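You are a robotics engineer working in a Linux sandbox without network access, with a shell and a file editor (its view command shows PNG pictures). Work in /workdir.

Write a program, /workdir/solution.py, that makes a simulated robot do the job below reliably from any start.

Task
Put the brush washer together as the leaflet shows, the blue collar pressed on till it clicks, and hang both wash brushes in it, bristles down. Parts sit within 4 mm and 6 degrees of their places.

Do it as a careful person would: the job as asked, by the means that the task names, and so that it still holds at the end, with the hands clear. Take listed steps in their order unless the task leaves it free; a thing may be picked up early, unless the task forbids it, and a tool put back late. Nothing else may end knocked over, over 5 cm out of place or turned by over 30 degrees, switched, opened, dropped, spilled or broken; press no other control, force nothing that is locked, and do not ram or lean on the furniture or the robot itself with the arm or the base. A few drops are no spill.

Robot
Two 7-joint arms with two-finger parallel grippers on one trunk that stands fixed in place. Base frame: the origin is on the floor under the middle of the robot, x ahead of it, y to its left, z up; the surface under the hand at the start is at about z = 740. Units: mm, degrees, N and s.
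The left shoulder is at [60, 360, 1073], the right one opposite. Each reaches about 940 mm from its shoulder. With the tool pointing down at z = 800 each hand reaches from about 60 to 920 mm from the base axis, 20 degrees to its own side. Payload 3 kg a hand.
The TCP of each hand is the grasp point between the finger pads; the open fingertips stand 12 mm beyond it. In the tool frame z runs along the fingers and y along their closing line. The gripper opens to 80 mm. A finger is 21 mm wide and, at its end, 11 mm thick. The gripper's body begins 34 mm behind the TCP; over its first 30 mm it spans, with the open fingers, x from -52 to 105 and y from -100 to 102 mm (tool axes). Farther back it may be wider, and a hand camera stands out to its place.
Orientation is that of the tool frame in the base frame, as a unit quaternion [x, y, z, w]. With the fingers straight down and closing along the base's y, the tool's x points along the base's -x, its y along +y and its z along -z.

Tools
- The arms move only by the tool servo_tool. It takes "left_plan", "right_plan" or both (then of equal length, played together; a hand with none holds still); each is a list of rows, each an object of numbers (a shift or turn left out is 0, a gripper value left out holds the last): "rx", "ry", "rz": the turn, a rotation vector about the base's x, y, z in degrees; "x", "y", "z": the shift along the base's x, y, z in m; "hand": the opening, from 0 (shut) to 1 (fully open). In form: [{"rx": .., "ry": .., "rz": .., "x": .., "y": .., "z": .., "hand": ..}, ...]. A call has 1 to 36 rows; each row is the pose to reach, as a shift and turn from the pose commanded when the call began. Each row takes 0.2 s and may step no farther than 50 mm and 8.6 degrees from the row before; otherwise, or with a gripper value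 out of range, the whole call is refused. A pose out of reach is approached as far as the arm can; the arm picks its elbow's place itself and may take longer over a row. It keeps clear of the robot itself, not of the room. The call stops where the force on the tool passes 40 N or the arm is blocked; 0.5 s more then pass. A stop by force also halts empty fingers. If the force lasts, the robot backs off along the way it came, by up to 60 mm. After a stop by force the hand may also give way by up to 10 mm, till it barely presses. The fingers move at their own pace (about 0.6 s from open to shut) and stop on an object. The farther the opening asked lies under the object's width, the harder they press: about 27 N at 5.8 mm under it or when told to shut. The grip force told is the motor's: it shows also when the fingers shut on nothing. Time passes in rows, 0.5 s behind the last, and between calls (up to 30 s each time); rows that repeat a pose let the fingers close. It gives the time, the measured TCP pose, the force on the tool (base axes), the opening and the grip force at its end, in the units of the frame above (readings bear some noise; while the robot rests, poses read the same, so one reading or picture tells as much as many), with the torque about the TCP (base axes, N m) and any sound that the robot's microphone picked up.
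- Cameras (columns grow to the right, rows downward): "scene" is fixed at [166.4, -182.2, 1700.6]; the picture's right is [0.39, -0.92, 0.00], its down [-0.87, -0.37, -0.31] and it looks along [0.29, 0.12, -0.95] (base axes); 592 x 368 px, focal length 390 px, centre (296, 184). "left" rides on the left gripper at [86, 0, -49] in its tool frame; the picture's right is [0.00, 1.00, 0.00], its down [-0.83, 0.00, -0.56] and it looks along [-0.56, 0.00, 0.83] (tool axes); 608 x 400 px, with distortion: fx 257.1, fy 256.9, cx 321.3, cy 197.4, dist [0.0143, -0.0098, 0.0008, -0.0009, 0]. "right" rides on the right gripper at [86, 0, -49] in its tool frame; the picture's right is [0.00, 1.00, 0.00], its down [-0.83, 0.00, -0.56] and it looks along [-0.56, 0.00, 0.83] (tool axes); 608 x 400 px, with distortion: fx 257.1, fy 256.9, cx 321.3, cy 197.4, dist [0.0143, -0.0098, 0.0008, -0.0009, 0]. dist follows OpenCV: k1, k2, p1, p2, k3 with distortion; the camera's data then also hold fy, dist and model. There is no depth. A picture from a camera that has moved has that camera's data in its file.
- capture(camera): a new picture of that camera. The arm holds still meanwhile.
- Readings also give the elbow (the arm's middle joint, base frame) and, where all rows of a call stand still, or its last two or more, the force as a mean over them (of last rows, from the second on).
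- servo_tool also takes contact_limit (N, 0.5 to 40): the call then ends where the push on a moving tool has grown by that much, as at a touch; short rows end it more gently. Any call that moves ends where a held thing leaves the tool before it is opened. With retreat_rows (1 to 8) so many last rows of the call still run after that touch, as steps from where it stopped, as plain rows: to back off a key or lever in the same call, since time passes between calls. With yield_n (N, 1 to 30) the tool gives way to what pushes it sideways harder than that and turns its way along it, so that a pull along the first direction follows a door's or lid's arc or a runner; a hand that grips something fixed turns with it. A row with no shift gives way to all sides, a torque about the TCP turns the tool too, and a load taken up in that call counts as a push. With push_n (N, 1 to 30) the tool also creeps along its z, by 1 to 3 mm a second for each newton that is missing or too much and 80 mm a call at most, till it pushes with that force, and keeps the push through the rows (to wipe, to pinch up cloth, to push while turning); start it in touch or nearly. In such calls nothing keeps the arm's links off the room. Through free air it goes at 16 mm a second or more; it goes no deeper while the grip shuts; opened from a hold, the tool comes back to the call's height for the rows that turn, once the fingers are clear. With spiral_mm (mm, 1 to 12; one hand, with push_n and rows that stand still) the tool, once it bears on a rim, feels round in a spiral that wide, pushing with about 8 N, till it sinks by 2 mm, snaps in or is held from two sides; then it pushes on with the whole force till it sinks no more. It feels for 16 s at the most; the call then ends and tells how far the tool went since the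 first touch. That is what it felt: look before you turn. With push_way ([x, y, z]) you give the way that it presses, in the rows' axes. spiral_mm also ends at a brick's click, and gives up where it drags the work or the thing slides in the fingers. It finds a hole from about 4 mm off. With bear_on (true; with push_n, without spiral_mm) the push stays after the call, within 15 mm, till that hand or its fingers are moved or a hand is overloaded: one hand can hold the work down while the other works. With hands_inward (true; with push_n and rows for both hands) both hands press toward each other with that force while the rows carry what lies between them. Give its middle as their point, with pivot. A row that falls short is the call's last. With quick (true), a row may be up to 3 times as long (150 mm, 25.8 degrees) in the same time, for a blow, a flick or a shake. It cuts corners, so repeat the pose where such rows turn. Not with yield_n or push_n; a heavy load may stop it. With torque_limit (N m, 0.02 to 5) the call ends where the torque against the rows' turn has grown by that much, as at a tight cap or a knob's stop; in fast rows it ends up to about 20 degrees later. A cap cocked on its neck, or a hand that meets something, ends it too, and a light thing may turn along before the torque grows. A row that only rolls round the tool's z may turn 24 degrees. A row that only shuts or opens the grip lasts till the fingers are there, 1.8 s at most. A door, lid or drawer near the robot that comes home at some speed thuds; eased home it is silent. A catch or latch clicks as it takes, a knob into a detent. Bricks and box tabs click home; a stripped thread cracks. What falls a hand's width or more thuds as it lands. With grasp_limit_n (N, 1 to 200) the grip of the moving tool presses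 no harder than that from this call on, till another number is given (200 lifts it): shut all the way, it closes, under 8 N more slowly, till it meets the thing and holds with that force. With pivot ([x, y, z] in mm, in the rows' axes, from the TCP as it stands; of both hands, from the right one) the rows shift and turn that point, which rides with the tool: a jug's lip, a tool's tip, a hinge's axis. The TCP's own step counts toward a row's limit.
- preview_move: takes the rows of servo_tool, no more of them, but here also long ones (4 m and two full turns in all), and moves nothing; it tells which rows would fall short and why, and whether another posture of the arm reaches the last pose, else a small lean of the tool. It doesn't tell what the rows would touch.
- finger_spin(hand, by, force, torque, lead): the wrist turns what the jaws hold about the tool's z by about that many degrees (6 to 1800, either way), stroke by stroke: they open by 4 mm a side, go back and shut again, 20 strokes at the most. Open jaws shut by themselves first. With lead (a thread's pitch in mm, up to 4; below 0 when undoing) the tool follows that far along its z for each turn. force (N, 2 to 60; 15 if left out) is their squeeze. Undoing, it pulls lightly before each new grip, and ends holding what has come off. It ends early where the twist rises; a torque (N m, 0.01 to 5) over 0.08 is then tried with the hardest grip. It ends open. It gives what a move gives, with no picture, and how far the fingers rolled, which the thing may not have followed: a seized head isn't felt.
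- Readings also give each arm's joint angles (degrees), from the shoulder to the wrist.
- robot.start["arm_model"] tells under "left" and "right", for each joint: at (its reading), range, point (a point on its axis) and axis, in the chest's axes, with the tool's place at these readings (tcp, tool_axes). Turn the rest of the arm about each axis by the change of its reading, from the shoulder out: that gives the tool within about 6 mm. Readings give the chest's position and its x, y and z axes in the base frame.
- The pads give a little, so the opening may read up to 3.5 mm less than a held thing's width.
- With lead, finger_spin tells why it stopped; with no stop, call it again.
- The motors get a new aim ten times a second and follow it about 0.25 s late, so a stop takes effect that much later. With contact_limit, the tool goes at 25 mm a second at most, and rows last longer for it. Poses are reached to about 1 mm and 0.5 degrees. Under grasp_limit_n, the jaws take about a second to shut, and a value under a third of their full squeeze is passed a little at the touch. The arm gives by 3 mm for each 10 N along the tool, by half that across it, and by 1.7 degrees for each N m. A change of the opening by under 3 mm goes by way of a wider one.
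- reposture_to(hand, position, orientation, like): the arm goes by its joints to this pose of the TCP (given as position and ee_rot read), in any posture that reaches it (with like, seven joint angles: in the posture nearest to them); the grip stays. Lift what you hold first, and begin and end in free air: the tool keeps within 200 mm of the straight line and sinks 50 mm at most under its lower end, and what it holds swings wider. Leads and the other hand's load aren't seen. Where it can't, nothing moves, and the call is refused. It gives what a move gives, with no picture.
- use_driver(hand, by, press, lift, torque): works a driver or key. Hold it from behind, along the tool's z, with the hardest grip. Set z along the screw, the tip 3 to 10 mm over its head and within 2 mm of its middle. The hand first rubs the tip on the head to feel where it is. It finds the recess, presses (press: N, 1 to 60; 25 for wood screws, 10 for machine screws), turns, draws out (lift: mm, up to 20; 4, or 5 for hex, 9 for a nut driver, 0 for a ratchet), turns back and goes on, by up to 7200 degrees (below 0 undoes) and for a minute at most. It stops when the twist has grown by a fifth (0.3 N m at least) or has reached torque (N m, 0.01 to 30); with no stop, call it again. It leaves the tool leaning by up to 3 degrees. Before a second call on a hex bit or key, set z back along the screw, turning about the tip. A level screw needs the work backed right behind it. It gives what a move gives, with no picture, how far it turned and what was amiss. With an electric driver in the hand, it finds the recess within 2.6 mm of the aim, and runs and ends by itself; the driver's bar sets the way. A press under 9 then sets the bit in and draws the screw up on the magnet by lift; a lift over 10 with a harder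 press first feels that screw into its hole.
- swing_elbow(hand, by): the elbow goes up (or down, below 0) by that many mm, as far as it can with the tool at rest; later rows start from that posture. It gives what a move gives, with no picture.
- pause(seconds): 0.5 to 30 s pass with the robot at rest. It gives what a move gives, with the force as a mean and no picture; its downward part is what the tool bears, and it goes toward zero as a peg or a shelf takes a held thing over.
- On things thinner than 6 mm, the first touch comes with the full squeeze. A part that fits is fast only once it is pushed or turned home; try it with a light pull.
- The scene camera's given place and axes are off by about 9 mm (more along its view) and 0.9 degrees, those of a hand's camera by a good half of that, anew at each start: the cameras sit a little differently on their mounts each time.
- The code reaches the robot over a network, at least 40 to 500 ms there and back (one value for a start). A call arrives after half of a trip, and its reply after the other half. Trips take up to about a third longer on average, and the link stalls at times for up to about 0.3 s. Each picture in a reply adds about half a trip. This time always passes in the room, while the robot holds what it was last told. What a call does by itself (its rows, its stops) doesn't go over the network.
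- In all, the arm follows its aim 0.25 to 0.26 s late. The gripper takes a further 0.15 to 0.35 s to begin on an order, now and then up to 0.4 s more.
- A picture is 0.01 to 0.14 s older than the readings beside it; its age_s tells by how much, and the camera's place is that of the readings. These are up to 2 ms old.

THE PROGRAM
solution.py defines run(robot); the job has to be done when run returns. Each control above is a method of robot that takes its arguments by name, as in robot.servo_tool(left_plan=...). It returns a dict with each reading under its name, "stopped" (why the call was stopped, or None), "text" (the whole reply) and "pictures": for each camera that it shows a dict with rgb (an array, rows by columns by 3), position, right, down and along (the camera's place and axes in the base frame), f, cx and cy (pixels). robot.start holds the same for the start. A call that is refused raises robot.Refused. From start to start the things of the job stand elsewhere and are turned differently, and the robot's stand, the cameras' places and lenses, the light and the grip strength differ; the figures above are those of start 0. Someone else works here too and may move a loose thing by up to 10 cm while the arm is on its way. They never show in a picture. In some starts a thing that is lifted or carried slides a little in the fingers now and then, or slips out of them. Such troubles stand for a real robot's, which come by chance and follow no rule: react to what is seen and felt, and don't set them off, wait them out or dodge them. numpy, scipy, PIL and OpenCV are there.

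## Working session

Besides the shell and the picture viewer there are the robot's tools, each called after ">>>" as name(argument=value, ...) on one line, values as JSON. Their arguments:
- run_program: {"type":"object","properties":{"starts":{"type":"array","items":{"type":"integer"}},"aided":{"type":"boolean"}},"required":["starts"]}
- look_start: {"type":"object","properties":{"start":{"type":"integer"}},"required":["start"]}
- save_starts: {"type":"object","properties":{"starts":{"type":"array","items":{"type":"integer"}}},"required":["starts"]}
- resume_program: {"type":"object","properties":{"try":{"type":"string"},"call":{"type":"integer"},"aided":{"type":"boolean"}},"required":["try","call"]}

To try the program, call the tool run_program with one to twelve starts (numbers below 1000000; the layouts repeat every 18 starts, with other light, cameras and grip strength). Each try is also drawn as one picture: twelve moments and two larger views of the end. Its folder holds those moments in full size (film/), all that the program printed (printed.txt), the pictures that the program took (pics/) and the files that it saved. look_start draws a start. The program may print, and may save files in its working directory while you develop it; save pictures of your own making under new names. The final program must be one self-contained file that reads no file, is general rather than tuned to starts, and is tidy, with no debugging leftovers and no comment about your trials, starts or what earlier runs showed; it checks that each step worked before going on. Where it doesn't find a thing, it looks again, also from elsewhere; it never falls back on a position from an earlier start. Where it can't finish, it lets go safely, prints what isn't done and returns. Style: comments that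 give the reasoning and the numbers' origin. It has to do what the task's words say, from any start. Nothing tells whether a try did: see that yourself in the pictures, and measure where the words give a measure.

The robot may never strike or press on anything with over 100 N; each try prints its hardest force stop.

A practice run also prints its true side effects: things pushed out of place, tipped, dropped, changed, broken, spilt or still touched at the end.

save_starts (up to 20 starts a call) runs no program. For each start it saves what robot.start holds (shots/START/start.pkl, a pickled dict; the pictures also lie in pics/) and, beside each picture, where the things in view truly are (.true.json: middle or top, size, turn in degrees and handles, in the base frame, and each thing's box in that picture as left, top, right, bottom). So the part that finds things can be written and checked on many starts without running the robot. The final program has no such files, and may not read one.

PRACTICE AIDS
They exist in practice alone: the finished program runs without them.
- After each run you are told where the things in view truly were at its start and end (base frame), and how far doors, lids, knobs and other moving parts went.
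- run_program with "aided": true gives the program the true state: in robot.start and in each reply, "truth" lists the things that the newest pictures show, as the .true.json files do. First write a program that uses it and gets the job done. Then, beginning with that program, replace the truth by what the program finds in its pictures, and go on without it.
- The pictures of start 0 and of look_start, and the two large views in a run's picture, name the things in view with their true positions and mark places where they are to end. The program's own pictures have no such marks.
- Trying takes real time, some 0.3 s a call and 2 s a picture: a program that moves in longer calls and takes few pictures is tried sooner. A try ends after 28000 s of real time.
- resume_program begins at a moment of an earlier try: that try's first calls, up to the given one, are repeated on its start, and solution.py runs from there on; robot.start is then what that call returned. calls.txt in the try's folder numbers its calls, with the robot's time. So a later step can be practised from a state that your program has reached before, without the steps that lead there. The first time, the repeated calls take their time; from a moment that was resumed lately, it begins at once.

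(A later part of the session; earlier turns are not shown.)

>>> run_program(starts=[24,27,28,29,30,33,49,53,37,50])

```text
start 24: the program ran to its end; ended at 627 s after 261 calls; force stops 0; side effects: none; picture: runs/018_start24/film.png
truly, at the start (base frame, mm): washer pot middle [561.0, 23.0, 789.0], turned 12.0 degrees; scrub sieve middle [569.0, 201.0, 793.0], turned 66.0 degrees; square post middle [765.0, -5.0, 764.0], turned -19.0 degrees; brush hanger middle [578.0, -301.0, 753.0], turned 49.0 degrees; green wash brush middle [606.0, -205.0, 765.0], turned -90.0 degrees; yellow wash brush middle [606.0, -140.0, 765.0], turned -90.0 degrees; splash collar middle [783.0, 214.0, 762.0], turned 104.0 degrees; brush washer board middle [655.0, -10.0, 753.0], turned -90.0 degrees; brush washer leaflet middle [983.0, -75.0, 873.0], turned -96.0 degrees
truly, at the end (base frame, mm): washer pot middle [562.0, 24.0, 789.0], turned 13.0 degrees; scrub sieve middle [551.0, 22.0, 805.0], turned 28.0 degrees; square post middle [610.0, 35.0, 831.0], turned 103.0 degrees; brush hanger middle [570.0, 26.0, 886.0], turned 13.0 degrees; green wash brush middle [534.0, 18.0, 878.0], turned 151.0 degrees; yellow wash brush middle [567.0, 26.0, 879.0], turned -32.0 degrees; splash collar middle [551.0, 22.0, 832.0], turned 84.0 degrees
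truly, parts that move: teal mailer right front ear turns from 90 (shut) to 0 (open) degrees: -0 at the start, -0 to -0 on the way, -0 at the end; teal mailer front wall turns from 90 (shut) to 0 (open) degrees: 0 at the start, 0 to 0 on the way, 0 at the end
.1 grip at [ -5.   0. 121.] along [ 0.84 -0.   -0.54] x [ 0.54 -0.    0.84]
      follow left [ 85.  59. -39.  91.   7.  22.  60.] [ 53.  49.  -3.  89. -50.  31.  93.] (2.7490062083425695, 0.26603019708625897) False
   there green 0.78 moved 0.7 [ 0.3  -0.07 -0.02 -0.05 -0.32 -0.  ]
   there green 0.73 moved 1.2 [ 0.17  0.02  1.15  0.11 -0.   -0.  ]
   gap 13.5 miss [-0.53  0.65  0.33  0.22 -0.14  0.05] [-0.14 -1.23  0.2 ]
      follow left [ 80.   9. -31. 122. -64.  62. -59.] [ 39.   8.  12. 122. -68.  66. -58.] (0.2315258637730377, 0.5037008608198638) False
   watcher cost 1.4 [ 196.69 -196.69  112.38] jaw [ 0.54 -0.84 -0.  ] [   9.5   32.4    6.6   83.4   25.6   83.  -126.6]
   held green score 0.72 pot 0.66 slid [-0.54  0.02  0.07  0.05  0.18  0.08] off [  0.83   1.21 138.23   0.19  -0.11   0.  ] [0.59 0.73 0.69 0.74]
-- call 236 clock 564.1 cpu 182 ['sieve', 'collar', 'post', 'hanger', 'yellow']
   held green score 0.66 pot 0.65 slid [-0.21  0.29  0.22  0.08  0.04  0.17] off [  0.62   1.18 106.44   0.36  -0.04   0.  ] [0.59 0.73 0.73 0.77]
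   held green score 0.69 pot 0.66 slid [ 0.15 -0.55  0.03 -0.11 -0.21 -0.25] off [ -0.64  -0.14 101.97  -0.41  -0.06  -0.  ] [0.46 0.74 0.73 0.77]
   hover h 102.0 off [-0.46 -0.97  0.   -0.41 -0.06 -0.  ] F [-0.12 -0.02 -0.11] tq [-0.02  0.02  0.07] gap 13.5 {}
   lowered h -1.4 off [-0.52 -0.96  0.    0.06  0.07 -0.  ] F [-1.15 -0.43  4.49] tq [ 0.01 -0.02 -0.01] gap 13.5 {'stopped in row 9 (left hand)': "the force on the tool changed by as much as was asked; the commanded pose now lies on the row's line, as far along as the tool got"}
   in place green 0.75
   seated green [-0.91 -1.47 -0.76] tilt 1.2
-- call 248 clock 589.4 cpu 184 ['sieve', 'collar', 'post', 'hanger', 'yellow', 'green']
      follow left [  50.   13.  -37.  119.   38.   58. -116.] [  12.   11.    3.  120.   29.   54. -110.] (1.0034890869105828, 0.42330342423396977) False
      follow left [ 19.   7.  34. 127. -37.  50. 106.] [ 45.   6.   8. 128. -34.  48. 104.] (1.8193596046008598, 0.21509669662767966) False
   in place collar 0.79
   seated collar [-0.44 -0.03 -0.7 ] tilt 0.1
   in place post 0.73
   seated post [-0.48 -0.13  0.  ] tilt 0.6
   in place hanger 0.75
   seated hanger [-1.05 -0.27 -1.02] tilt 1.8
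   in place yellow 0.80
   seated yellow [-0.86 -0.27 -1.1 ] tilt 1.6
   in place green 0.82
   seated green [-1.28 -0.13 -1.79] tilt 1.7
The brush washer is put together, with both brushes in it.
calls 262 pictures 109 real 1188 cpu 190

start 27: the program ran to its end; ended at 498 s after 192 calls; force stops 0; side effects: none; picture: runs/018_start27/film.png
truly, at the start (base frame, mm): washer pot middle [463.0, 98.0, 789.0], turned -101.0 degrees; scrub sieve middle [417.0, 266.0, 793.0], turned 145.0 degrees; square post middle [662.0, 68.0, 764.0], turned -20.0 degrees; brush hanger middle [597.0, 83.0, 764.0], turned 43.0 degrees; green wash brush middle [500.0, -131.0, 765.0], turned -91.0 degrees; yellow wash brush middle [501.0, -66.0, 765.0], turned -91.0 degrees; splash collar middle [621.0, 309.0, 763.0], turned 50.0 degrees; brush washer board middle [552.0, 64.0, 753.0], turned -91.0 degrees; brush washer leaflet middle [871.0, 30.0, 873.0], turned -84.0 degrees
truly, at the end (base frame, mm): washer pot middle [462.0, 98.0, 789.0], turned -101.0 degrees; scrub sieve middle [464.0, 109.0, 805.0], turned 130.0 degrees; square post middle [453.0, 50.0, 831.0], turned 79.0 degrees; brush hanger middle [461.0, 90.0, 886.0], turned -101.0 degrees; green wash brush middle [468.0, 126.0, 878.0], turned 9.0 degrees; yellow wash brush middle [461.0, 93.0, 879.0], turned -57.0 degrees; splash collar middle [465.0, 109.0, 832.0], turned -4.0 degrees
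 -0.18  -0.13  -0.  ] [0.64 0.69 0.35 0.82]
   hover h 102.4 off [ 0.17 -0.08  0.   -0.18 -0.13 -0.  ] F [ 0.46 -0.33 -0.17] tq [0.02 0.02 0.04] gap 12.7 {}
   lowered h 0.9 off [-0.37  0.45  0.    0.1   0.36 -0.  ] F [-0.3 -0.5 -0.1] tq [0.01 0.   0.01] gap 12.7 {'stopped in row 8 (left hand)': "the force on the tool changed by as much as was asked; the commanded pose now lies on the row's line, as far along as the tool got"}
   in place yellow 0.78
   seated yellow [-1.77 -2.14 -0.5 ] tilt 1.7
-- call 159 clock 407.0 cpu 141 ['sieve', 'collar', 'post', 'hanger', 'yellow']
   plan green left cost 4.7 grip at [ -5.   0. 121.] along [ 0.84  0.   -0.54] x [-0.54  0.   -0.84]
   there green 0.81 moved 1.2 [-0.94  0.31  0.75  0.04  0.42 -0.  ]
   there green 0.78 moved 0.6 [ 0.33  0.24  0.14 -0.02 -0.28  0.  ]
   gap 13.1 miss [-0.27 -1.08  1.13 -0.01  0.24 -0.08] [ 0.1   0.51 -0.02]
   watcher cost 1.5 [ 196.69 -196.69  112.38] jaw [ 0.86 -0.52  0.01] [  11.3   27.8   16.9   92.9   25.4   73.3 -118.2]
   held green score 0.78 pot 0.60 slid [ 0.63  0.49  0.05  0.   -0.16 -0.06] off [  0.12   1.71 138.89   0.43  -0.16   0.  ] [0.75 0.75 0.47 0.79]
-- call 170 clock 445.0 cpu 157 ['sieve', 'collar', 'post', 'hanger', 'yellow']
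   held green score 0.74 pot 0.59 slid [ 0.13  0.09 -0.04 -0.03 -0.02  0.04] off [  0.04   1.   105.51  -0.24   0.11   0.  ] [0.7  0.72 0.77 0.75]
   held green score 0.71 pot 0.58 slid [-0.21  0.01  0.36  0.01  0.04 -0.02] off [ -0.6   -0.26 102.44  -0.26   0.14   0.  ] [0.67 0.69 0.78 0.74]
   hover h 102.5 off [ 0.65  0.15  0.    0.38 -0.28  0.  ] F [-0.16  0.06 -0.23] tq [ 0.   -0.01  0.  ] gap 13.1 {}
   lowered h -2.2 off [-0.44  1.41  0.    0.25  0.14 -0.  ] F [0.1  1.57 3.14] tq [0.05 0.   0.  ] gap 13.1 {}
   in place green 0.72
   seated green [-1.2  -0.6  -2.32] tilt 1.5
-- call 182 clock 469.5 cpu 158 ['sieve', 'collar', 'post', 'hanger', 'yellow', 'green']
      follow left [-10. -47.  70. 157.  34.  40.  48.] [ 36. -21.  17. 158. -27.  38.  92.] (1.985230390337747, 0.2532986202967281) False
   in place collar 0.77
   seated collar [-0.05 -0.04 -0.3 ] tilt 0.4
   in place post 0.69
   seated post [-0.52 -0.04  0.  ] tilt 0.6
   in place hanger 0.85
   seated hanger [-1.06  0.1  -0.88] tilt 1.9
   in place yellow 0.78
   seated yellow [-1.61 -0.51 -0.88] tilt 2.0
   in place green 0.79
   seated green [-1.07  0.19 -1.46] tilt 1.7
The brush washer is put together, with both brushes in it.
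calls 193 pictures 79 real 1029 cpu 163

start 28: the program ran to its end; ended at 491 s after 189 calls; force stops 0; side effects: none; picture: runs/018_start28/film.png
truly, at the start (base frame, mm): washer pot middle [573.0, 64.0, 789.0], turned -7.0 degrees; scrub sieve middle [533.0, 221.0, 793.0], turned 135.0 degrees; square post middle [701.0, 33.0, 764.0], turned -48.0 degrees; brush hanger middle [735.0, -98.0, 764.0], turned -134.0 degrees; green wash brush middle [549.0, -173.0, 765.0], turned -88.0 degrees; yellow wash brush middle [546.0, -108.0, 765.0], turned -88.0 degrees; splash collar middle [693.0, 225.0, 763.0], turned 18.0 degrees; brush washer board middle [591.0, 24.0, 753.0], turned -88.0 degrees
truly, at the end (base frame, mm): washer pot middle [573.0, 64.0, 789.0], turned -7.0 degrees; scrub sieve middle [562.0, 66.0, 805.0], turned 126.0 degrees; square post middle [622.0, 58.0, 831.0], turned 83.0 degrees; brush hanger middle [581.0, 63.0, 886.0], turned -7.0 degrees; green wash brush middle [543.0, 67.0, 878.0], turned 99.0 degrees; yellow wash brush middle [577.0, 62.0, 879.0], turned -22.0 degrees; splash collar middle [561.0, 65.0, 832.0], turned -21.0 degrees
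 hand)': "the force on the tool changed by as much as was asked; the commanded pose now lies on the row's line, as far along as the tool got"}
   in place yellow 0.74
   seated yellow [-1.2   0.26 -0.68] tilt 1.6
-- call 147 clock 366.5 cpu 134 ['sieve', 'collar', 'post', 'hanger', 'yellow']
   plan green left cost 6.3 grip at [ -5.   0. 121.] along [ 0.91 -0.   -0.41] x [ 0.41 -0.    0.91]
   there green 0.78 moved 0.8 [ 0.47 -0.52 -0.46 -0.03 -0.27  0.  ]
   there green 0.74 moved 0.7 [-0.58 -0.3   0.13 -0.04  0.01 -0.  ]
   gap 12.9 miss [ 0.47 -0.19 -0.47 -0.15  0.03 -0.11] [0.09 0.01 0.04]
   watcher cost 1.4 [ 196.69 -196.69  112.38] jaw [ 0.54 -0.84 -0.01] [   9.6   37.1   11.7   77.    23.2   82.4 -121.7]
   held green score 0.67 pot 0.66 slid [-1.18 -0.28 -0.5   0.02 -0.01 -0.01] off [  0.39   2.25 137.99   0.29  -0.13   0.  ] [0.6  0.73 0.64 0.69]
-- call 159 clock 407.0 cpu 149 ['sieve', 'collar', 'post', 'hanger', 'yellow']
   held green score 0.72 pot 0.64 slid [ 0.21  0.26 -0.2   0.03 -0.02  0.13] off [ -1.23  -0.72 106.77  -0.05   0.3    0.  ] [0.58 0.7  0.7  0.7 ]
   held green score 0.71 pot 0.63 slid [ 0.26 -0.04  0.22 -0.07  0.1  -0.17] off [  0.99  -0.63 102.37  -0.27  -0.49  -0.  ] [0.63 0.77 0.75 0.7 ]
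   held green score 0.70 pot 0.63 slid [-0.1   0.13  0.09 -0.02 -0.14 -0.01] off [  0.28   0.01 102.3    0.04  -0.12   0.  ] [0.56 0.74 0.72 0.71]
   hover h 102.1 off [-0.18  0.66  0.    0.19  0.37 -0.  ] F [ 0.07  0.01 -0.3 ] tq [-0.02  0.   -0.04] gap 12.9 {}
   lowered h -2.0 off [-0.46 -0.75  0.   -0.26 -0.03 -0.  ] F [-0.56  0.46  2.48] tq [-0.01  0.03 -0.02] gap 12.9 {}
   in place green 0.78
   seated green [-2.38 -0.43 -1.18] tilt 1.8
-- call 174 clock 436.9 cpu 152 ['sieve', 'collar', 'post', 'hanger', 'yellow', 'green']
      follow left [ 22. -63. -31. 158. -27.  82.  10.] [ -7. -55.  -9. 160.  -7.  74. -10.] (0.7549834435271111, 0.4131639514331357) False
      follow left [ 42. -10. -24. 148.  31.  28. -76.] [ 14.  -9.   4. 147.  38.  31. -81.] (1.141899052486102, 0.1592640518397423) False
   in place collar 0.72
   seated collar [-0.25 -0.03 -0.81] tilt 0.1
   in place post 0.61
   seated post [-0.48  0.09  0.01] tilt 0.5
   in place hanger 0.75
   seated hanger [-1.01  0.17 -0.94] tilt 1.8
   in place yellow 0.81
   seated yellow [-1.73 -0.84 -0.88] tilt 1.7
   in place green 0.77
   seated green [-1.98 -0.22 -1.74] tilt 1.8
The brush washer is put together, with both brushes in it.
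calls 190 pictures 78 real 964 cpu 159

start 29: the program ran to its end; ended at 527 s after 199 calls; force stops 0; side effects: none; picture: runs/018_start29/film.png
truly, at the start (base frame, mm): washer pot middle [570.0, -42.0, 789.0], turned 85.0 degrees; scrub sieve middle [400.0, 134.0, 789.0], turned -42.0 degrees; square post middle [663.0, -6.0, 764.0], turned 120.0 degrees; brush hanger middle [661.0, -262.0, 762.0], turned -36.0 degrees; green wash brush middle [497.0, -201.0, 765.0], turned -92.0 degrees; yellow wash brush middle [499.0, -136.0, 765.0], turned -92.0 degrees; splash collar middle [677.0, 240.0, 761.0], turned -25.0 degrees; brush washer board middle [553.0, -7.0, 753.0], turned -92.0 degrees; brush washer leaflet middle [880.0, -2.0, 873.0], turned -84.0 degrees
truly, at the end (base frame, mm): washer pot middle [569.0, -42.0, 789.0], turned 85.0 degrees; scrub sieve middle [569.0, -53.0, 805.0], turned -51.0 degrees; square post middle [574.0, 6.0, 831.0], turned -96.0 degrees; brush hanger middle [570.0, -34.0, 886.0], turned 84.0 degrees; green wash brush middle [566.0, -72.0, 878.0], turned 138.0 degrees; yellow wash brush middle [571.0, -38.0, 879.0], turned -171.0 degrees; splash collar middle [568.0, -54.0, 832.0], turned -77.0 degrees
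h 1.4 off [ 0.37 -1.05  0.    0.01 -0.08  0.  ] F [0.2 0.4 1.8] tq [ 0.04  0.   -0.01] gap 13.0 {'stopped in row 8 (right hand)': "the force on the tool changed by as much as was asked; the commanded pose now lies on the row's line, as far along as the tool got"}
   in place yellow 0.81
   seated yellow [-1.01  0.44 -0.16] tilt 1.5
-- call 166 clock 413.6 cpu 138 ['sieve', 'collar', 'post', 'hanger', 'yellow']
   plan green right cost 5.8 grip at [ -5.   0. 121.] along [ 0.84  0.   -0.54] x [-0.54  0.   -0.84]
   there green 0.81 moved 1.1 [-0.95 -0.38  0.33  0.01  0.32 -0.  ]
   there green 0.79 moved 0.7 [-0.09  0.26  0.06 -0.04 -0.17 -0.  ]
   gap 13.0 miss [ 0.47 -0.82 -0.06 -0.07  0.27  0.18] [-0.14 -0.42 -0.16]
   watcher cost 1.5 [-278.16    0.    112.38] jaw [-0.96 -0.26 -0.  ] [ 22.3  -1.4  35.2 135.6 -50.1  37.1  96.7]
   held green score 0.76 pot 0.70 slid [ 1.16  0.01 -0.17 -0.03 -0.29  0.04] off [  1.24   1.76 137.92  -0.16  -0.39  -0.  ] [0.81 0.7  0.64 0.81]
-- call 177 clock 474.8 cpu 154 ['sieve', 'collar', 'post', 'hanger', 'yellow']
   held green score 0.77 pot 0.69 slid [-0.55 -0.04  0.37  0.05 -0.01 -0.07] off [ -0.45  -1.05 106.85   0.14  -0.05   0.  ] [0.8  0.75 0.76 0.81]
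   held green score 0.78 pot 0.69 slid [ 0.03 -0.21 -0.01  0.02 -0.03  0.  ] off [  0.07  -0.29 103.42   0.13  -0.08   0.  ] [0.82 0.73 0.77 0.79]
   hover h 102.3 off [-0.66 -1.41  0.   -0.32  0.34  0.  ] F [-0.1  -0.07  0.14] tq [-0.01 -0.05  0.  ] gap 13.0 {}
   lowered h -2.3 off [ 0.12  0.39  0.    0.05 -0.14  0.  ] F [-0.48 -1.31  5.9 ] tq [ 0.08 -0.03  0.  ] gap 13.1 {'stopped in row 9 (right hand)': "the force on the tool changed by as much as was asked; the commanded pose now lies on the row's line, as far along as the tool got"}
   in place green 0.86
   seated green [-2.15  0.13 -1.27] tilt 1.9
-- call 189 clock 474.8 cpu 155 ['sieve', 'collar', 'post', 'hanger', 'yellow', 'green']
      follow right [-20.  14.  66. 121. -30.  55.  98.] [ 33.   5.  11. 123. -16.  51.  90.] (4.387026093582771, 0.15709707573368004) False
   in place collar 0.80
   seated collar [-0.12 -0.07 -0.62] tilt 0.2
   in place post 0.72
   seated post [-0.48 -0.42  0.  ] tilt 0.7
   in place hanger 0.79
   seated hanger [-0.9  -0.24 -1.02] tilt 1.6
   in place yellow 0.78
   seated yellow [-1.76 -0.94 -1.03] tilt 1.6
   in place green 0.80
   seated green [-2.22  0.14 -1.81] tilt 1.6
The brush washer is put together, with both brushes in it.
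calls 200 pictures 83 real 1023 cpu 160

start 30: the program ran to its end; ended at 614 s after 235 calls; force stops 0; side effects: none; picture: runs/018_start30/film.png
truly, at the start (base frame, mm): washer pot middle [542.0, 151.0, 789.0], turned 132.0 degrees; scrub sieve middle [474.0, 381.0, 789.0], turned -2.0 degrees; square post middle [657.0, 144.0, 764.0], turned -98.0 degrees; brush hanger middle [658.0, -35.0, 764.0], turned 55.0 degrees; green wash brush middle [497.0, -57.0, 765.0], turned -90.0 degrees; yellow wash brush middle [497.0, 8.0, 765.0], turned -90.0 degrees; splash collar middle [633.0, 366.0, 763.0], turned -23.0 degrees; brush washer board middle [547.0, 139.0, 753.0], turned -90.0 degrees; brush washer leaflet middle [863.0, 67.0, 873.0], turned -93.0 degrees
truly, at the end (base frame, mm): washer pot middle [542.0, 151.0, 789.0], turned 132.0 degrees; scrub sieve middle [549.0, 143.0, 805.0], turned -82.0 degrees; square post middle [508.0, 188.0, 830.0], turned -138.0 degrees; brush hanger middle [658.0, -35.0, 764.0], turned 55.0 degrees; green wash brush middle [497.0, -57.0, 765.0], turned -90.0 degrees; yellow wash brush middle [497.0, 8.0, 765.0], turned -90.0 degrees; splash collar middle [636.0, 318.0, 763.0], turned -157.0 degrees
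.06  0.24 -0.03 -0.16  0.  ]
   gap 57.3 miss [ 0.11  1.22 -0.31  0.13  0.2  -0.36] [ 0.22 -0.2   0.02]
collar: the left arm has no clear way
!! setback at call 185 [('left', None, 71.4, array([635.9, 318.6, 824.9])), ('right', None, 79.8, array([ 290.5, -560.5, 1090. ]))] {'collar'}
-- call 185 clock 491.4 cpu 159 ['sieve', 'post']
   spot collar 0.85 (array([638.69, 319.22, 761.24]), array([0., 0., 1.]))
   seated collar [  68.18 -185.31  -69.42] tilt 0.2
   plan collar left cost 2.0 grip at [ 0.  0. 25.] along [ 0.  0. -1.] x [-0.94  0.34  0.  ]
   there collar 0.80 moved 1.1 [-0.35  0.4   0.84  0.06  0.07  0.  ]
   there collar 0.81 moved 0.2 [ 0.04  0.12  0.05  0.03 -0.12 -0.  ]
   gap 57.8 miss [ 0.38 -0.06  0.04  0.13  0.05 -0.19] [-0.25  0.02  0.14]
collar: the left arm has no clear way
!! setback at call 201 [('left', None, 71.2, array([636. , 318.8, 824.9])), ('right', None, 79.8, array([ 290.5, -560.5, 1090. ]))] {'collar'}
-- call 201 clock 528.9 cpu 165 ['sieve', 'post']
      follow left [-18.  26.  26.  93.  -8.  88.  10.] [ 4. 24. -0. 93.  2. 87.  3.] (0.86214110200027, 0.14606654678436484) False
   spot collar 0.85 (array([635.99, 318.13, 761.44]), array([0., 0., 1.]))
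   seated collar [  69.22 -182.6   -69.22] tilt 0.2
   plan collar left cost 2.0 grip at [ 0.  0. 25.] along [ 0.  0. -1.] x [-0.94  0.34  0.  ]
   there collar 0.79 moved 0.7 [-0.17  0.04  0.6   0.07  0.05  0.  ]
   there collar 0.81 moved 0.4 [ 0.09  0.36  0.1   0.04 -0.18 -0.01]
   gap 57.9 miss [ 0.07 -0.88  0.44  0.17  0.09  0.38] [ 0.05 -0.07  2.  ]
collar: the left arm has no clear way
!! setback at call 218 [('left', None, 70.9, array([636. , 318.7, 824.6])), ('right', None, 79.8, array([ 290.5, -560.5, 1090. ]))] {'collar'}
-- call 218 clock 569.9 cpu 173 ['sieve', 'post']
   spot collar 0.84 (array([636.52, 318.6 , 761.37]), array([0., 0., 1.]))
   seated collar [  69.2  -183.31  -69.3 ] tilt 0.2
   plan collar left cost 2.0 grip at [ 0.  0. 25.] along [ 0.  0. -1.] x [-0.94  0.34  0.  ]
   there collar 0.81 moved 1.0 [-0.31  0.27  0.83  0.08  0.01  0.  ]
   there collar 0.81 moved 0.4 [ 0.31  0.1  -0.02 -0.08 -0.15  0.  ]
   gap 57.5 miss [-0.05  0.46 -0.02 -0.11  0.25 -0.34] [-0.07 -0.07  0.13]
collar: the left arm has no clear way
!! setback at call 234 [('left', None, 71.5, array([635.6, 318.9, 823.7])), ('right', None, 79.8, array([ 290.5, -560.5, 1090. ]))] {'collar'}
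Not done: collar, hanger, yellow, green, last look.
calls 236 pictures 83 real 1105 cpu 183

start 33: the program ran to its end; ended at 493 s after 178 calls; force stops 0; side effects: none; picture: runs/018_start33/film.png
truly, at the start (base frame, mm): washer pot middle [549.0, 38.0, 789.0], turned -95.0 degrees; scrub sieve middle [629.0, 277.0, 785.0], turned -87.0 degrees; square post middle [743.0, 17.0, 764.0], turned -15.0 degrees; brush hanger middle [675.0, -3.0, 764.0], turned -67.0 degrees; green wash brush middle [586.0, -185.0, 765.0], turned -90.0 degrees; yellow wash brush middle [585.0, -120.0, 765.0], turned -90.0 degrees; splash collar middle [775.0, 183.0, 763.0], turned 23.0 degrees; brush washer board middle [633.0, 11.0, 753.0], turned -90.0 degrees
truly, at the end (base frame, mm): washer pot middle [549.0, 38.0, 789.0], turned -95.0 degrees; scrub sieve middle [550.0, 48.0, 805.0], turned -151.0 degrees; square post middle [545.0, -11.0, 831.0], turned 85.0 degrees; brush hanger middle [548.0, 30.0, 886.0], turned -95.0 degrees; green wash brush middle [552.0, 67.0, 878.0], turned 50.0 degrees; yellow wash brush middle [548.0, 33.0, 879.0], turned 12.0 degrees; splash collar middle [550.0, 49.0, 832.0], turned 3.0 degrees
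truly, parts that move: teal mailer front wall turns from 90 (shut) to 0 (open) degrees: 0 at the start, 0 to 0 on the way, 0 at the end
nd)': "the force on the tool changed by as much as was asked; the commanded pose now lies on the row's line, as far along as the tool got"}
   in place yellow 0.72
   seated yellow [-2.01  0.48 -0.3 ] tilt 1.0
-- call 140 clock 383.8 cpu 116 ['sieve', 'collar', 'post', 'hanger', 'yellow']
   plan green left cost 5.0 grip at [ -5.   0. 121.] along [ 0.84  0.   -0.54] x [-0.54  0.   -0.84]
   there green 0.79 moved 1.7 [-1.69 -0.46 -0.14 -0.    0.62 -0.  ]
   there green 0.80 moved 0.9 [ 0.34 -0.07  0.11 -0.01 -0.38  0.  ]
   gap 12.9 miss [-0.16 -0.11 -0.93 -0.13 -0.05 -0.06] [-0.26  0.59  0.24]
   watcher cost 2.3 [  59.99 -223.9    93.65] jaw [ 0.91 -0.42  0.  ] [  29.6   14.8   -8.1  115.3   45.    55.3 -111.3]
   held green score 0.80 pot 0.74 slid [ 0.24 -0.88  1.01  0.12 -0.1  -0.03] off [ -0.37  -0.64 137.65   0.06  -0.04   0.  ] [0.76 0.77 0.71 0.81]
-- call 152 clock 426.7 cpu 134 ['sieve', 'collar', 'post', 'hanger', 'yellow']
   held green score 0.76 pot 0.72 slid [ 0.68  0.57  0.37 -0.09 -0.04  0.04] off [  0.1    0.84 106.83   0.15  -0.08   0.  ] [0.74 0.78 0.8  0.81]
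   held green score 0.77 pot 0.73 slid [-0.12  0.07 -0.04 -0.02  0.28  0.02] off [ -0.5   -0.79 101.84  -0.3   -0.17  -0.  ] [0.7  0.78 0.8  0.8 ]
   held green score 0.74 pot 0.74 slid [ 0.09  0.06  0.11 -0.03  0.01  0.03] off [ -0.5   -0.69 102.88  -0.04   0.56   0.  ] [0.7  0.78 0.78 0.79]
   hover h 102.7 off [-0.22  0.81  0.    0.15  0.19 -0.  ] F [ 0.02  0.1  -0.1 ] tq [-0.03  0.03  0.03] gap 12.9 {}
   lowered h -2.5 off [ 0.08  0.33  0.    0.08 -0.5   0.  ] F [0.17 0.34 2.68] tq [-0.01 -0.02 -0.03] gap 12.9 {}
   in place green 0.78
   seated green [-1.99  0.11 -2.23] tilt 2.0
-- call 167 clock 458.2 cpu 136 ['sieve', 'collar', 'post', 'hanger', 'yellow', 'green']
      follow left [ -9.   1.  60. 134. -36.  44. 102.] [ 37.   1.  13. 134. -34.  44. 100.] (1.3641573589351257, 0.23507062870604772) False
      follow left [  0.   2.  35. 122.   2.  59.  34.] [ 26.   2.   9. 122.   2.  59.  34.] (0.9473314742578473, 0.47334008425083174) False
   in place collar 0.80
   seated collar [-0.08 -0.03 -0.38] tilt 0.3
   in place post 0.78
   seated post [-0.47  0.08  0.01] tilt 0.6
   in place hanger 0.85
   seated hanger [-1.    0.   -0.74] tilt 1.7
   in place yellow 0.82
   seated yellow [-1.4  -0.65 -1.01] tilt 2.0
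   in place green 0.83
   seated green [-1.59  0.09 -1.54] tilt 1.7
The brush washer is put together, with both brushes in it.
calls 179 pictures 71 real 954 cpu 142

start 49: the program ran to its end; ended at 506 s after 188 calls; force stops 0; side effects: none; picture: runs/018_start49/film.png
truly, at the start (base frame, mm): washer pot middle [442.0, 88.0, 789.0], turned 86.0 degrees; scrub sieve middle [384.0, 249.0, 790.0], turned -95.0 degrees; square post middle [658.0, 82.0, 764.0], turned -16.0 degrees; brush hanger middle [636.0, -189.0, 753.0], turned 2.0 degrees; green wash brush middle [504.0, -124.0, 765.0], turned -88.0 degrees; yellow wash brush middle [502.0, -59.0, 765.0], turned -88.0 degrees; splash collar middle [690.0, 305.0, 760.0], turned 108.0 degrees; brush washer board middle [548.0, 73.0, 753.0], turned -88.0 degrees; brush washer leaflet middle [888.0, 27.0, 873.0], turned -90.0 degrees
truly, at the end (base frame, mm): washer pot middle [442.0, 87.0, 789.0], turned 86.0 degrees; scrub sieve middle [441.0, 76.0, 805.0], turned -105.0 degrees; square post middle [445.0, 136.0, 831.0], turned -94.0 degrees; brush hanger middle [442.0, 96.0, 886.0], turned 86.0 degrees; green wash brush middle [440.0, 59.0, 878.0], turned 163.0 degrees; yellow wash brush middle [442.0, 93.0, 879.0], turned -51.0 degrees; splash collar middle [441.0, 76.0, 832.0], turned 83.0 degrees
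', 'collar', 'post', 'hanger']
   held yellow score 0.76 pot 0.66 slid [-0.36  0.07  0.23 -0.02  0.09  0.03] off [  0.51   0.6  106.37   0.03   0.06  -0.  ] [0.8  0.76 0.   0.85]
   hover h 102.3 off [-1.07 -0.15  0.    0.03  0.06 -0.  ] F [ 0.12 -0.03 -0.1 ] tq [-0.02  0.03 -0.03] gap 13.2 {}
   lowered h -0.2 off [-0.28 -0.23  0.    0.03  0.06 -0.  ] F [-0.47  0.01  5.21] tq [ 0.05  0.04 -0.01] gap 13.2 {'stopped in row 9 (left hand)': "the force on the tool changed by as much as was asked; the commanded pose now lies on the row's line, as far along as the tool got"}
   in place yellow 0.81
   seated yellow [-1.68 -0.49 -1.11] tilt 1.7
-- call 157 clock 416.3 cpu 149 ['sieve', 'collar', 'post', 'hanger', 'yellow']
   plan green right cost 5.5 grip at [ -5.   0. 121.] along [ 0.84  0.   -0.54] x [-0.54  0.   -0.84]
   there green 0.76 moved 0.8 [-0.29  0.76  0.12  0.07  0.1  -0.  ]
   there green 0.74 moved 0.6 [-0.16  0.02 -0.27  0.01 -0.13  0.  ]
   gap 13.3 miss [-0.49 -0.52  0.39 -0.27  0.18 -0.17] [0.37 1.24 0.34]
   watcher cost 1.4 [196.69 196.69 112.38] jaw [-0.81 -0.58 -0.  ] [  27.    13.6  -18.5  111.6   31.4   79.5 -139.2]
   held green score 0.73 pot 0.67 slid [ 0.9   0.76  0.43 -0.17  0.07  0.15] off [ -0.09   1.   139.36   0.03   0.09  -0.  ] [0.73 0.67 0.55 0.75]
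-- call 169 clock 461.2 cpu 164 ['sieve', 'collar', 'post', 'hanger', 'yellow']
   held green score 0.77 pot 0.66 slid [-0.1  -0.08  0.14  0.02 -0.09 -0.01] off [ -0.22   0.02 106.     0.01   0.11  -0.  ] [0.73 0.77 0.69 0.78]
   hover h 101.8 off [-0.25 -0.2   0.    0.01  0.11 -0.  ] F [-0.17 -0.1  -0.28] tq [ 0.    0.01 -0.02] gap 13.3 {}
   lowered h -2.1 off [-0.17 -0.58  0.   -0.08 -0.05 -0.  ] F [-0.27 -0.4   2.86] tq [ 0.04  0.02 -0.02] gap 13.3 {}
   in place green 0.79
   seated green [-1.64 -0.27 -1.38] tilt 1.7
-- call 178 clock 461.2 cpu 165 ['sieve', 'collar', 'post', 'hanger', 'yellow', 'green']
      follow left [ -2. -29.  64. 151.   4.  41.  82.] [ 27. -16.  34. 150. -22.  43. 101.] (0.8386019974771927, 0.25385441723713725) False
   in place collar 0.84
   seated collar [ 0.05 -0.13 -0.57] tilt 0.1
   in place post 0.73
   seated post [-0.28 -0.45  0.01] tilt 0.6
   in place hanger 0.86
   seated hanger [-0.66 -0.63 -1.04] tilt 1.6
   in place yellow 0.81
   seated yellow [-0.64 -0.68 -1.02] tilt 1.7
   in place green 0.87
   seated green [-0.54 -0.37 -1.88] tilt 1.6
The brush washer is put together, with both brushes in it.
calls 189 pictures 74 real 989 cpu 169

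start 53: the program ran to its end; ended at 512 s after 201 calls; force stops 0; side effects: none; picture: runs/018_start53/film.png
truly, at the start (base frame, mm): washer pot middle [562.0, 20.0, 789.0], turned -168.0 degrees; scrub sieve middle [404.0, 132.0, 783.0], turned 1.0 degrees; square post middle [700.0, 58.0, 764.0], turned 54.0 degrees; brush hanger middle [723.0, -135.0, 764.0], turned 93.0 degrees; green wash brush middle [536.0, -139.0, 765.0], turned -91.0 degrees; yellow wash brush middle [537.0, -74.0, 765.0], turned -91.0 degrees; splash collar middle [707.0, 270.0, 763.0], turned -17.0 degrees; brush washer board middle [590.0, 55.0, 753.0], turned -91.0 degrees; brush washer leaflet middle [909.0, 143.0, 873.0], turned -84.0 degrees
truly, at the end (base frame, mm): washer pot middle [562.0, 20.0, 789.0], turned -168.0 degrees; scrub sieve middle [572.0, 22.0, 805.0], turned -75.0 degrees; square post middle [514.0, 10.0, 831.0], turned -168.0 degrees; brush hanger middle [554.0, 18.0, 886.0], turned -168.0 degrees; green wash brush middle [590.0, 26.0, 878.0], turned -53.0 degrees; yellow wash brush middle [556.0, 19.0, 879.0], turned -34.0 degrees; splash collar middle [573.0, 23.0, 832.0], turned -50.0 degrees
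0.  ] [0.83 0.78 0.   0.88]
   hover h 101.9 off [ 1.63  0.63  0.    0.21 -0.49  0.  ] F [ 0.32  0.14 -0.41] tq [0.01 0.02 0.02] gap 6.0 {}
   lowered h 0.3 off [ 0.01 -1.14  0.   -0.1   0.05  0.  ] F [-0.1 -1.   1. ] tq [-0.04 -0.03  0.  ] gap 6.0 {'stopped in row 8 (left hand)': "the force on the tool changed by as much as was asked; the commanded pose now lies on the row's line, as far along as the tool got"}
   in place yellow 0.77
   seated yellow [-1.94  1.13 -1.19] tilt 1.7
-- call 164 clock 410.6 cpu 147 ['sieve', 'collar', 'post', 'hanger', 'yellow']
   plan green left cost 5.2 grip at [ -5.   0. 121.] along [ 0.84  0.   -0.54] x [-0.54  0.   -0.84]
   there green 0.78 moved 1.0 [-0.82  0.31  0.52  0.01  0.32  0.  ]
   there green 0.76 moved 0.3 [ 0.16  0.16  0.14  0.01 -0.14  0.  ]
   gap 12.8 miss [ 0.47 -0.49 -1.23 -0.21  0.06  0.07] [-0.15  0.12  0.12]
   watcher cost 1.7 [ 139.08 -240.89  112.38] jaw [ 0.79 -0.61  0.01] [   9.9   30.     2.5   87.7   31.9   76.2 -119.5]
   held green score 0.75 pot 0.72 slid [-0.07  0.63 -0.46 -0.04 -0.19 -0.06] off [  2.5    0.22 141.09   0.31   0.13  -0.  ] [0.73 0.75 0.7  0.87]
-- call 175 clock 448.7 cpu 163 ['sieve', 'collar', 'post', 'hanger', 'yellow']
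   held green score 0.77 pot 0.71 slid [ 0.18  0.09  0.17 -0.09  0.05  0.12] off [ -2.33  -0.98 105.15  -0.15   0.09   0.  ] [0.74 0.77 0.74 0.86]
   held green score 0.78 pot 0.72 slid [-0.02 -0.07 -0.07 -0.   -0.01  0.02] off [ -0.92  -0.41 102.25  -0.13   0.08   0.  ] [0.74 0.77 0.78 0.85]
   held green score 0.78 pot 0.71 slid [-0.04  0.01  0.03  0.01 -0.07 -0.01] off [  1.26   0.19 102.25   0.16  -0.31   0.  ] [0.74 0.78 0.8  0.84]
   hover h 102.4 off [ 0.13  0.83  0.    0.16 -0.31  0.  ] F [ 0.27 -0.06 -0.36] tq [-0.01  0.01  0.03] gap 12.8 {}
   lowered h -2.1 off [-0.82 -0.85  0.    0.2   0.13 -0.  ] F [ 0.29 -0.55  2.48] tq [-0.03  0.03  0.  ] gap 12.8 {}
   in place green 0.78
   seated green [-0.76  0.26 -1.87] tilt 1.7
-- call 190 clock 476.0 cpu 165 ['sieve', 'collar', 'post', 'hanger', 'yellow', 'green']
   in place collar 0.72
   seated collar [ 0.04  0.03 -0.73] tilt 0.3
   in place post 0.65
   seated post [-0.45  0.22  0.01] tilt 0.5
   in place hanger 0.69
   seated hanger [-0.7   0.32 -0.83] tilt 2.0
   in place yellow 0.71
   seated yellow [-0.94 -0.24 -0.91] tilt 1.6
   in place green 0.69
   seated green [-1.04  0.14 -1.81] tilt 1.7
The brush washer is put together, with both brushes in it.
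calls 202 pictures 86 real 1005 cpu 172

start 37: the program ran to its end; ended at 486 s after 196 calls; force stops 0; side effects: none; picture: runs/018_start37/film.png
truly, at the start (base frame, mm): washer pot middle [659.0, 124.0, 789.0], turned 92.0 degrees; scrub sieve middle [612.0, 327.0, 789.0], turned 94.0 degrees; square post middle [765.0, 95.0, 764.0], turned -94.0 degrees; brush hanger middle [539.0, 13.0, 764.0], turned 168.0 degrees; green wash brush middle [606.0, -106.0, 765.0], turned -90.0 degrees; yellow wash brush middle [606.0, -41.0, 765.0], turned -90.0 degrees; splash collar middle [794.0, 318.0, 761.0], turned -34.0 degrees; brush washer board middle [655.0, 90.0, 753.0], turned -90.0 degrees; brush washer leaflet middle [958.0, 18.0, 873.0], turned -93.0 degrees
truly, at the end (base frame, mm): washer pot middle [659.0, 124.0, 789.0], turned 92.0 degrees; scrub sieve middle [658.0, 112.0, 805.0], turned 37.0 degrees; square post middle [657.0, 173.0, 831.0], turned 2.0 degrees; brush hanger middle [658.0, 132.0, 886.0], turned 92.0 degrees; green wash brush middle [660.0, 95.0, 878.0], turned 134.0 degrees; yellow wash brush middle [658.0, 129.0, 879.0], turned 165.0 degrees; splash collar middle [659.0, 113.0, 832.0], turned -62.0 degrees
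r', 'post', 'hanger', 'yellow']
   plan green left cost 5.8 grip at [ -5.   0. 121.] along [ 0.91 -0.   -0.41] x [ 0.41 -0.    0.91]
   there green 0.74 moved 1.1 [-0.21 -0.2   0.81  0.02 -0.15 -0.  ]
   there green 0.75 moved 0.7 [-0.39 -0.   -0.04  0.03 -0.1  -0.  ]
   gap 13.0 miss [ 0.09  0.1  -0.73  0.31 -0.21  0.17] [0.23 1.38 0.34]
   watcher cost 2.8 [ 242.58 -242.58  138.6 ] jaw [ 0.79 -0.61  0.  ] [   2.3   67.8   23.    28.2   23.8   88.  -151.3]
   held green score 0.56 pot 0.59 slid [-0.66  0.53  1.14  0.15  0.4   0.45] off [  2.23   0.55 138.95   0.31  -0.53   0.  ] [0.26 0.7  0.29 0.71]
-- call 166 clock 397.6 cpu 139 ['sieve', 'collar', 'post', 'hanger', 'yellow']
   held green score 0.58 pot 0.61 slid [ 1.2  -0.36  0.31 -0.01 -0.45 -0.1 ] off [ -1.17   0.55 107.15  -0.21   0.35   0.  ] [0.22 0.79 0.4  0.74]
   held green score 0.58 pot 0.62 slid [ 0.59  0.24 -1.18  0.02 -0.16  0.13] off [  1.06  -1.11 102.99   0.26   0.06  -0.  ] [0.24 0.76 0.67 0.71]
   held green score 0.54 pot 0.62 slid [ 0.97  0.26 -0.71 -0.29 -0.15 -0.59] off [ -1.2   -2.32 104.    -0.4    0.21   0.  ] [0.43 0.72 0.67 0.71]
   hover h 101.3 off [ 0.54 -0.48  0.   -0.4   0.21  0.  ] F [ 0.22  0.28 -0.14] tq [-0.01  0.01 -0.01] gap 13.0 {}
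   lowered h 1.3 off [-0.99 -0.3   0.   -0.01 -0.16 -0.  ] F [-0.5  0.9  0.8] tq [ 0.07  0.01 -0.04] gap 13.0 {'stopped in row 8 (left hand)': "the force on the tool changed by as much as was asked; the commanded pose now lies on the row's line, as far along as the tool got"}
   in place green 0.69
   seated green [-1.46  0.77 -3.45] tilt 1.1
green: the green is not seen in its place
!! setback at call 181 [('left', None, 26.0, array([628.7,  52.8, 924.7])), ('right', None, 79.9, array([ 815.1,  -97.4, 1022.3]))] {'green'}
-- call 181 clock 443.4 cpu 153 ['sieve', 'collar', 'post', 'hanger', 'yellow']
   in place green 0.79
   seated green [-1.57 -0.09 -1.2 ] tilt 1.6
   seated green [-1.57 -0.09 -1.2 ] tilt 1.6
-- call 188 clock 465.1 cpu 157 ['sieve', 'collar', 'post', 'hanger', 'yellow', 'green']
   in place collar 0.76
   seated collar [-0.13 -0.03 -0.32] tilt 0.3
   in place post 0.69
   seated post [-0.54 -0.07  0.  ] tilt 0.5
   in place hanger 0.75
   seated hanger [-0.94 -0.22 -0.75] tilt 1.7
   in place yellow 0.78
   seated yellow [-1.73 -0.05 -0.7 ] tilt 1.8
   in place green 0.76
   seated green [-1.62 -0.28 -1.43] tilt 1.6
The brush washer is put together, with both brushes in it.
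calls 197 pictures 84 real 1011 cpu 161

start 50: the program ran to its end; ended at 626 s after 239 calls; force stops 0; side effects: none; picture: runs/018_start50/film.png
truly, at the start (base frame, mm): washer pot middle [509.0, 47.0, 789.0], turned -50.0 degrees; scrub sieve middle [581.0, 297.0, 790.0], turned -122.0 degrees; square post middle [713.0, 57.0, 764.0], turned 0.0 degrees; brush hanger middle [595.0, -175.0, 764.0], turned 3.0 degrees; green wash brush middle [537.0, -129.0, 765.0], turned -95.0 degrees; yellow wash brush middle [542.0, -64.0, 765.0], turned -95.0 degrees; splash collar middle [742.0, 205.0, 763.0], turned 131.0 degrees; brush washer board middle [603.0, 62.0, 753.0], turned -95.0 degrees
truly, at the end (base frame, mm): washer pot middle [509.0, 47.0, 789.0], turned -50.0 degrees; scrub sieve middle [502.0, 55.0, 805.0], turned 116.0 degrees; square post middle [541.0, 10.0, 831.0], turned 130.0 degrees; brush hanger middle [514.0, 41.0, 886.0], turned -50.0 degrees; green wash brush middle [491.0, 69.0, 878.0], turned -13.0 degrees; yellow wash brush middle [513.0, 44.0, 879.0], turned -34.0 degrees; splash collar middle [502.0, 56.0, 832.0], turned 113.0 degrees
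-0.  ] [0.7  0.73 0.2  0.76]
   held yellow score 0.73 pot 0.74 slid [ 0.09  0.    0.42 -0.01  0.31  0.  ] off [  0.26   1.43 102.31   0.22  -0.06   0.  ] [0.69 0.73 0.44 0.75]
   held yellow score 0.73 pot 0.75 slid [ 0.07  0.05 -0.1  -0.04 -0.23  0.05] off [  0.87  -0.4  102.43  -0.22  -0.01  -0.  ] [0.68 0.74 0.58 0.76]
   hover h 102.3 off [-0.06  0.23  0.    0.29 -0.29  0.  ] F [ 0.   -0.23 -0.2 ] tq [0.05 0.01 0.  ] gap 13.0 {}
   lowered h -0.4 off [ 0.05 -0.22  0.    0.1   0.15 -0.  ] F [-1.26  0.82  4.25] tq [-0.05 -0.03 -0.01] gap 13.0 {'stopped in row 9 (left hand)': "the force on the tool changed by as much as was asked; the commanded pose now lies on the row's line, as far along as the tool got"}
   in place yellow 0.76
   seated yellow [-0.18  0.47 -0.47] tilt 1.3
-- call 208 clock 527.9 cpu 177 ['sieve', 'collar', 'post', 'hanger', 'yellow']
   plan green left cost 5.1 grip at [ -5.   0. 121.] along [ 0.84  0.   -0.54] x [-0.54  0.   -0.84]
   there green 0.81 moved 1.4 [-0.69  0.76  1.    0.07  0.29 -0.  ]
   there green 0.76 moved 0.9 [ 0.44 -0.04 -0.22  0.05 -0.42  0.  ]
   gap 12.8 miss [-0.77 -0.26  0.61  0.34  0.41 -0.12] [0.31 1.71 0.25]
   watcher cost 2.1 [ 163.9  -163.9    93.65] jaw [ 1. -0.  0.] [  27.    25.1   -3.6   97.6   34.    74.2 -125.8]
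   held green score 0.78 pot 0.77 slid [ 0.54  0.52  2.01 -0.13 -2.33  0.13] off [  5.71   1.54 138.87   0.21  -2.32   0.  ] [0.73 0.77 0.66 0.68]
-- call 219 clock 568.3 cpu 195 ['sieve', 'collar', 'post', 'hanger', 'yellow']
   held green score 0.73 pot 0.77 slid [ 0.13  0.12  0.06  0.01  0.23 -0.07] off [  0.48  -0.1  106.15  -0.14   0.23   0.  ] [0.74 0.63 0.77 0.68]
   hover h 102.7 off [-0.33  0.69  0.    0.22 -0.13  0.  ] F [-0.12  0.27  0.09] tq [ 0.01 -0.01  0.  ] gap 12.7 {}
   lowered h -2.1 off [-1.13  0.4   0.    0.04  0.19 -0.  ] F [-0.08  0.    2.74] tq [-0.04 -0.01  0.05] gap 12.7 {}
   in place green 0.71
   seated green [-0.52  0.4  -1.35] tilt 1.0
-- call 228 clock 591.7 cpu 196 ['sieve', 'collar', 'post', 'hanger', 'yellow', 'green']
   in place collar 0.77
   seated collar [ 0.28 -0.09 -0.37] tilt 0.2
   in place post 0.85
   seated post [-0.22  0.22  0.01] tilt 0.4
   in place hanger 0.75
   seated hanger [-0.57  0.16 -0.8 ] tilt 1.7
   in place yellow 0.76
   seated yellow [-1.43  1.05 -0.94] tilt 2.0
   in place green 0.78
   seated green [-0.67  0.85 -1.68] tilt 1.7
The brush washer is put together, with both brushes in it.
calls 240 pictures 99 real 1172 cpu 203
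```

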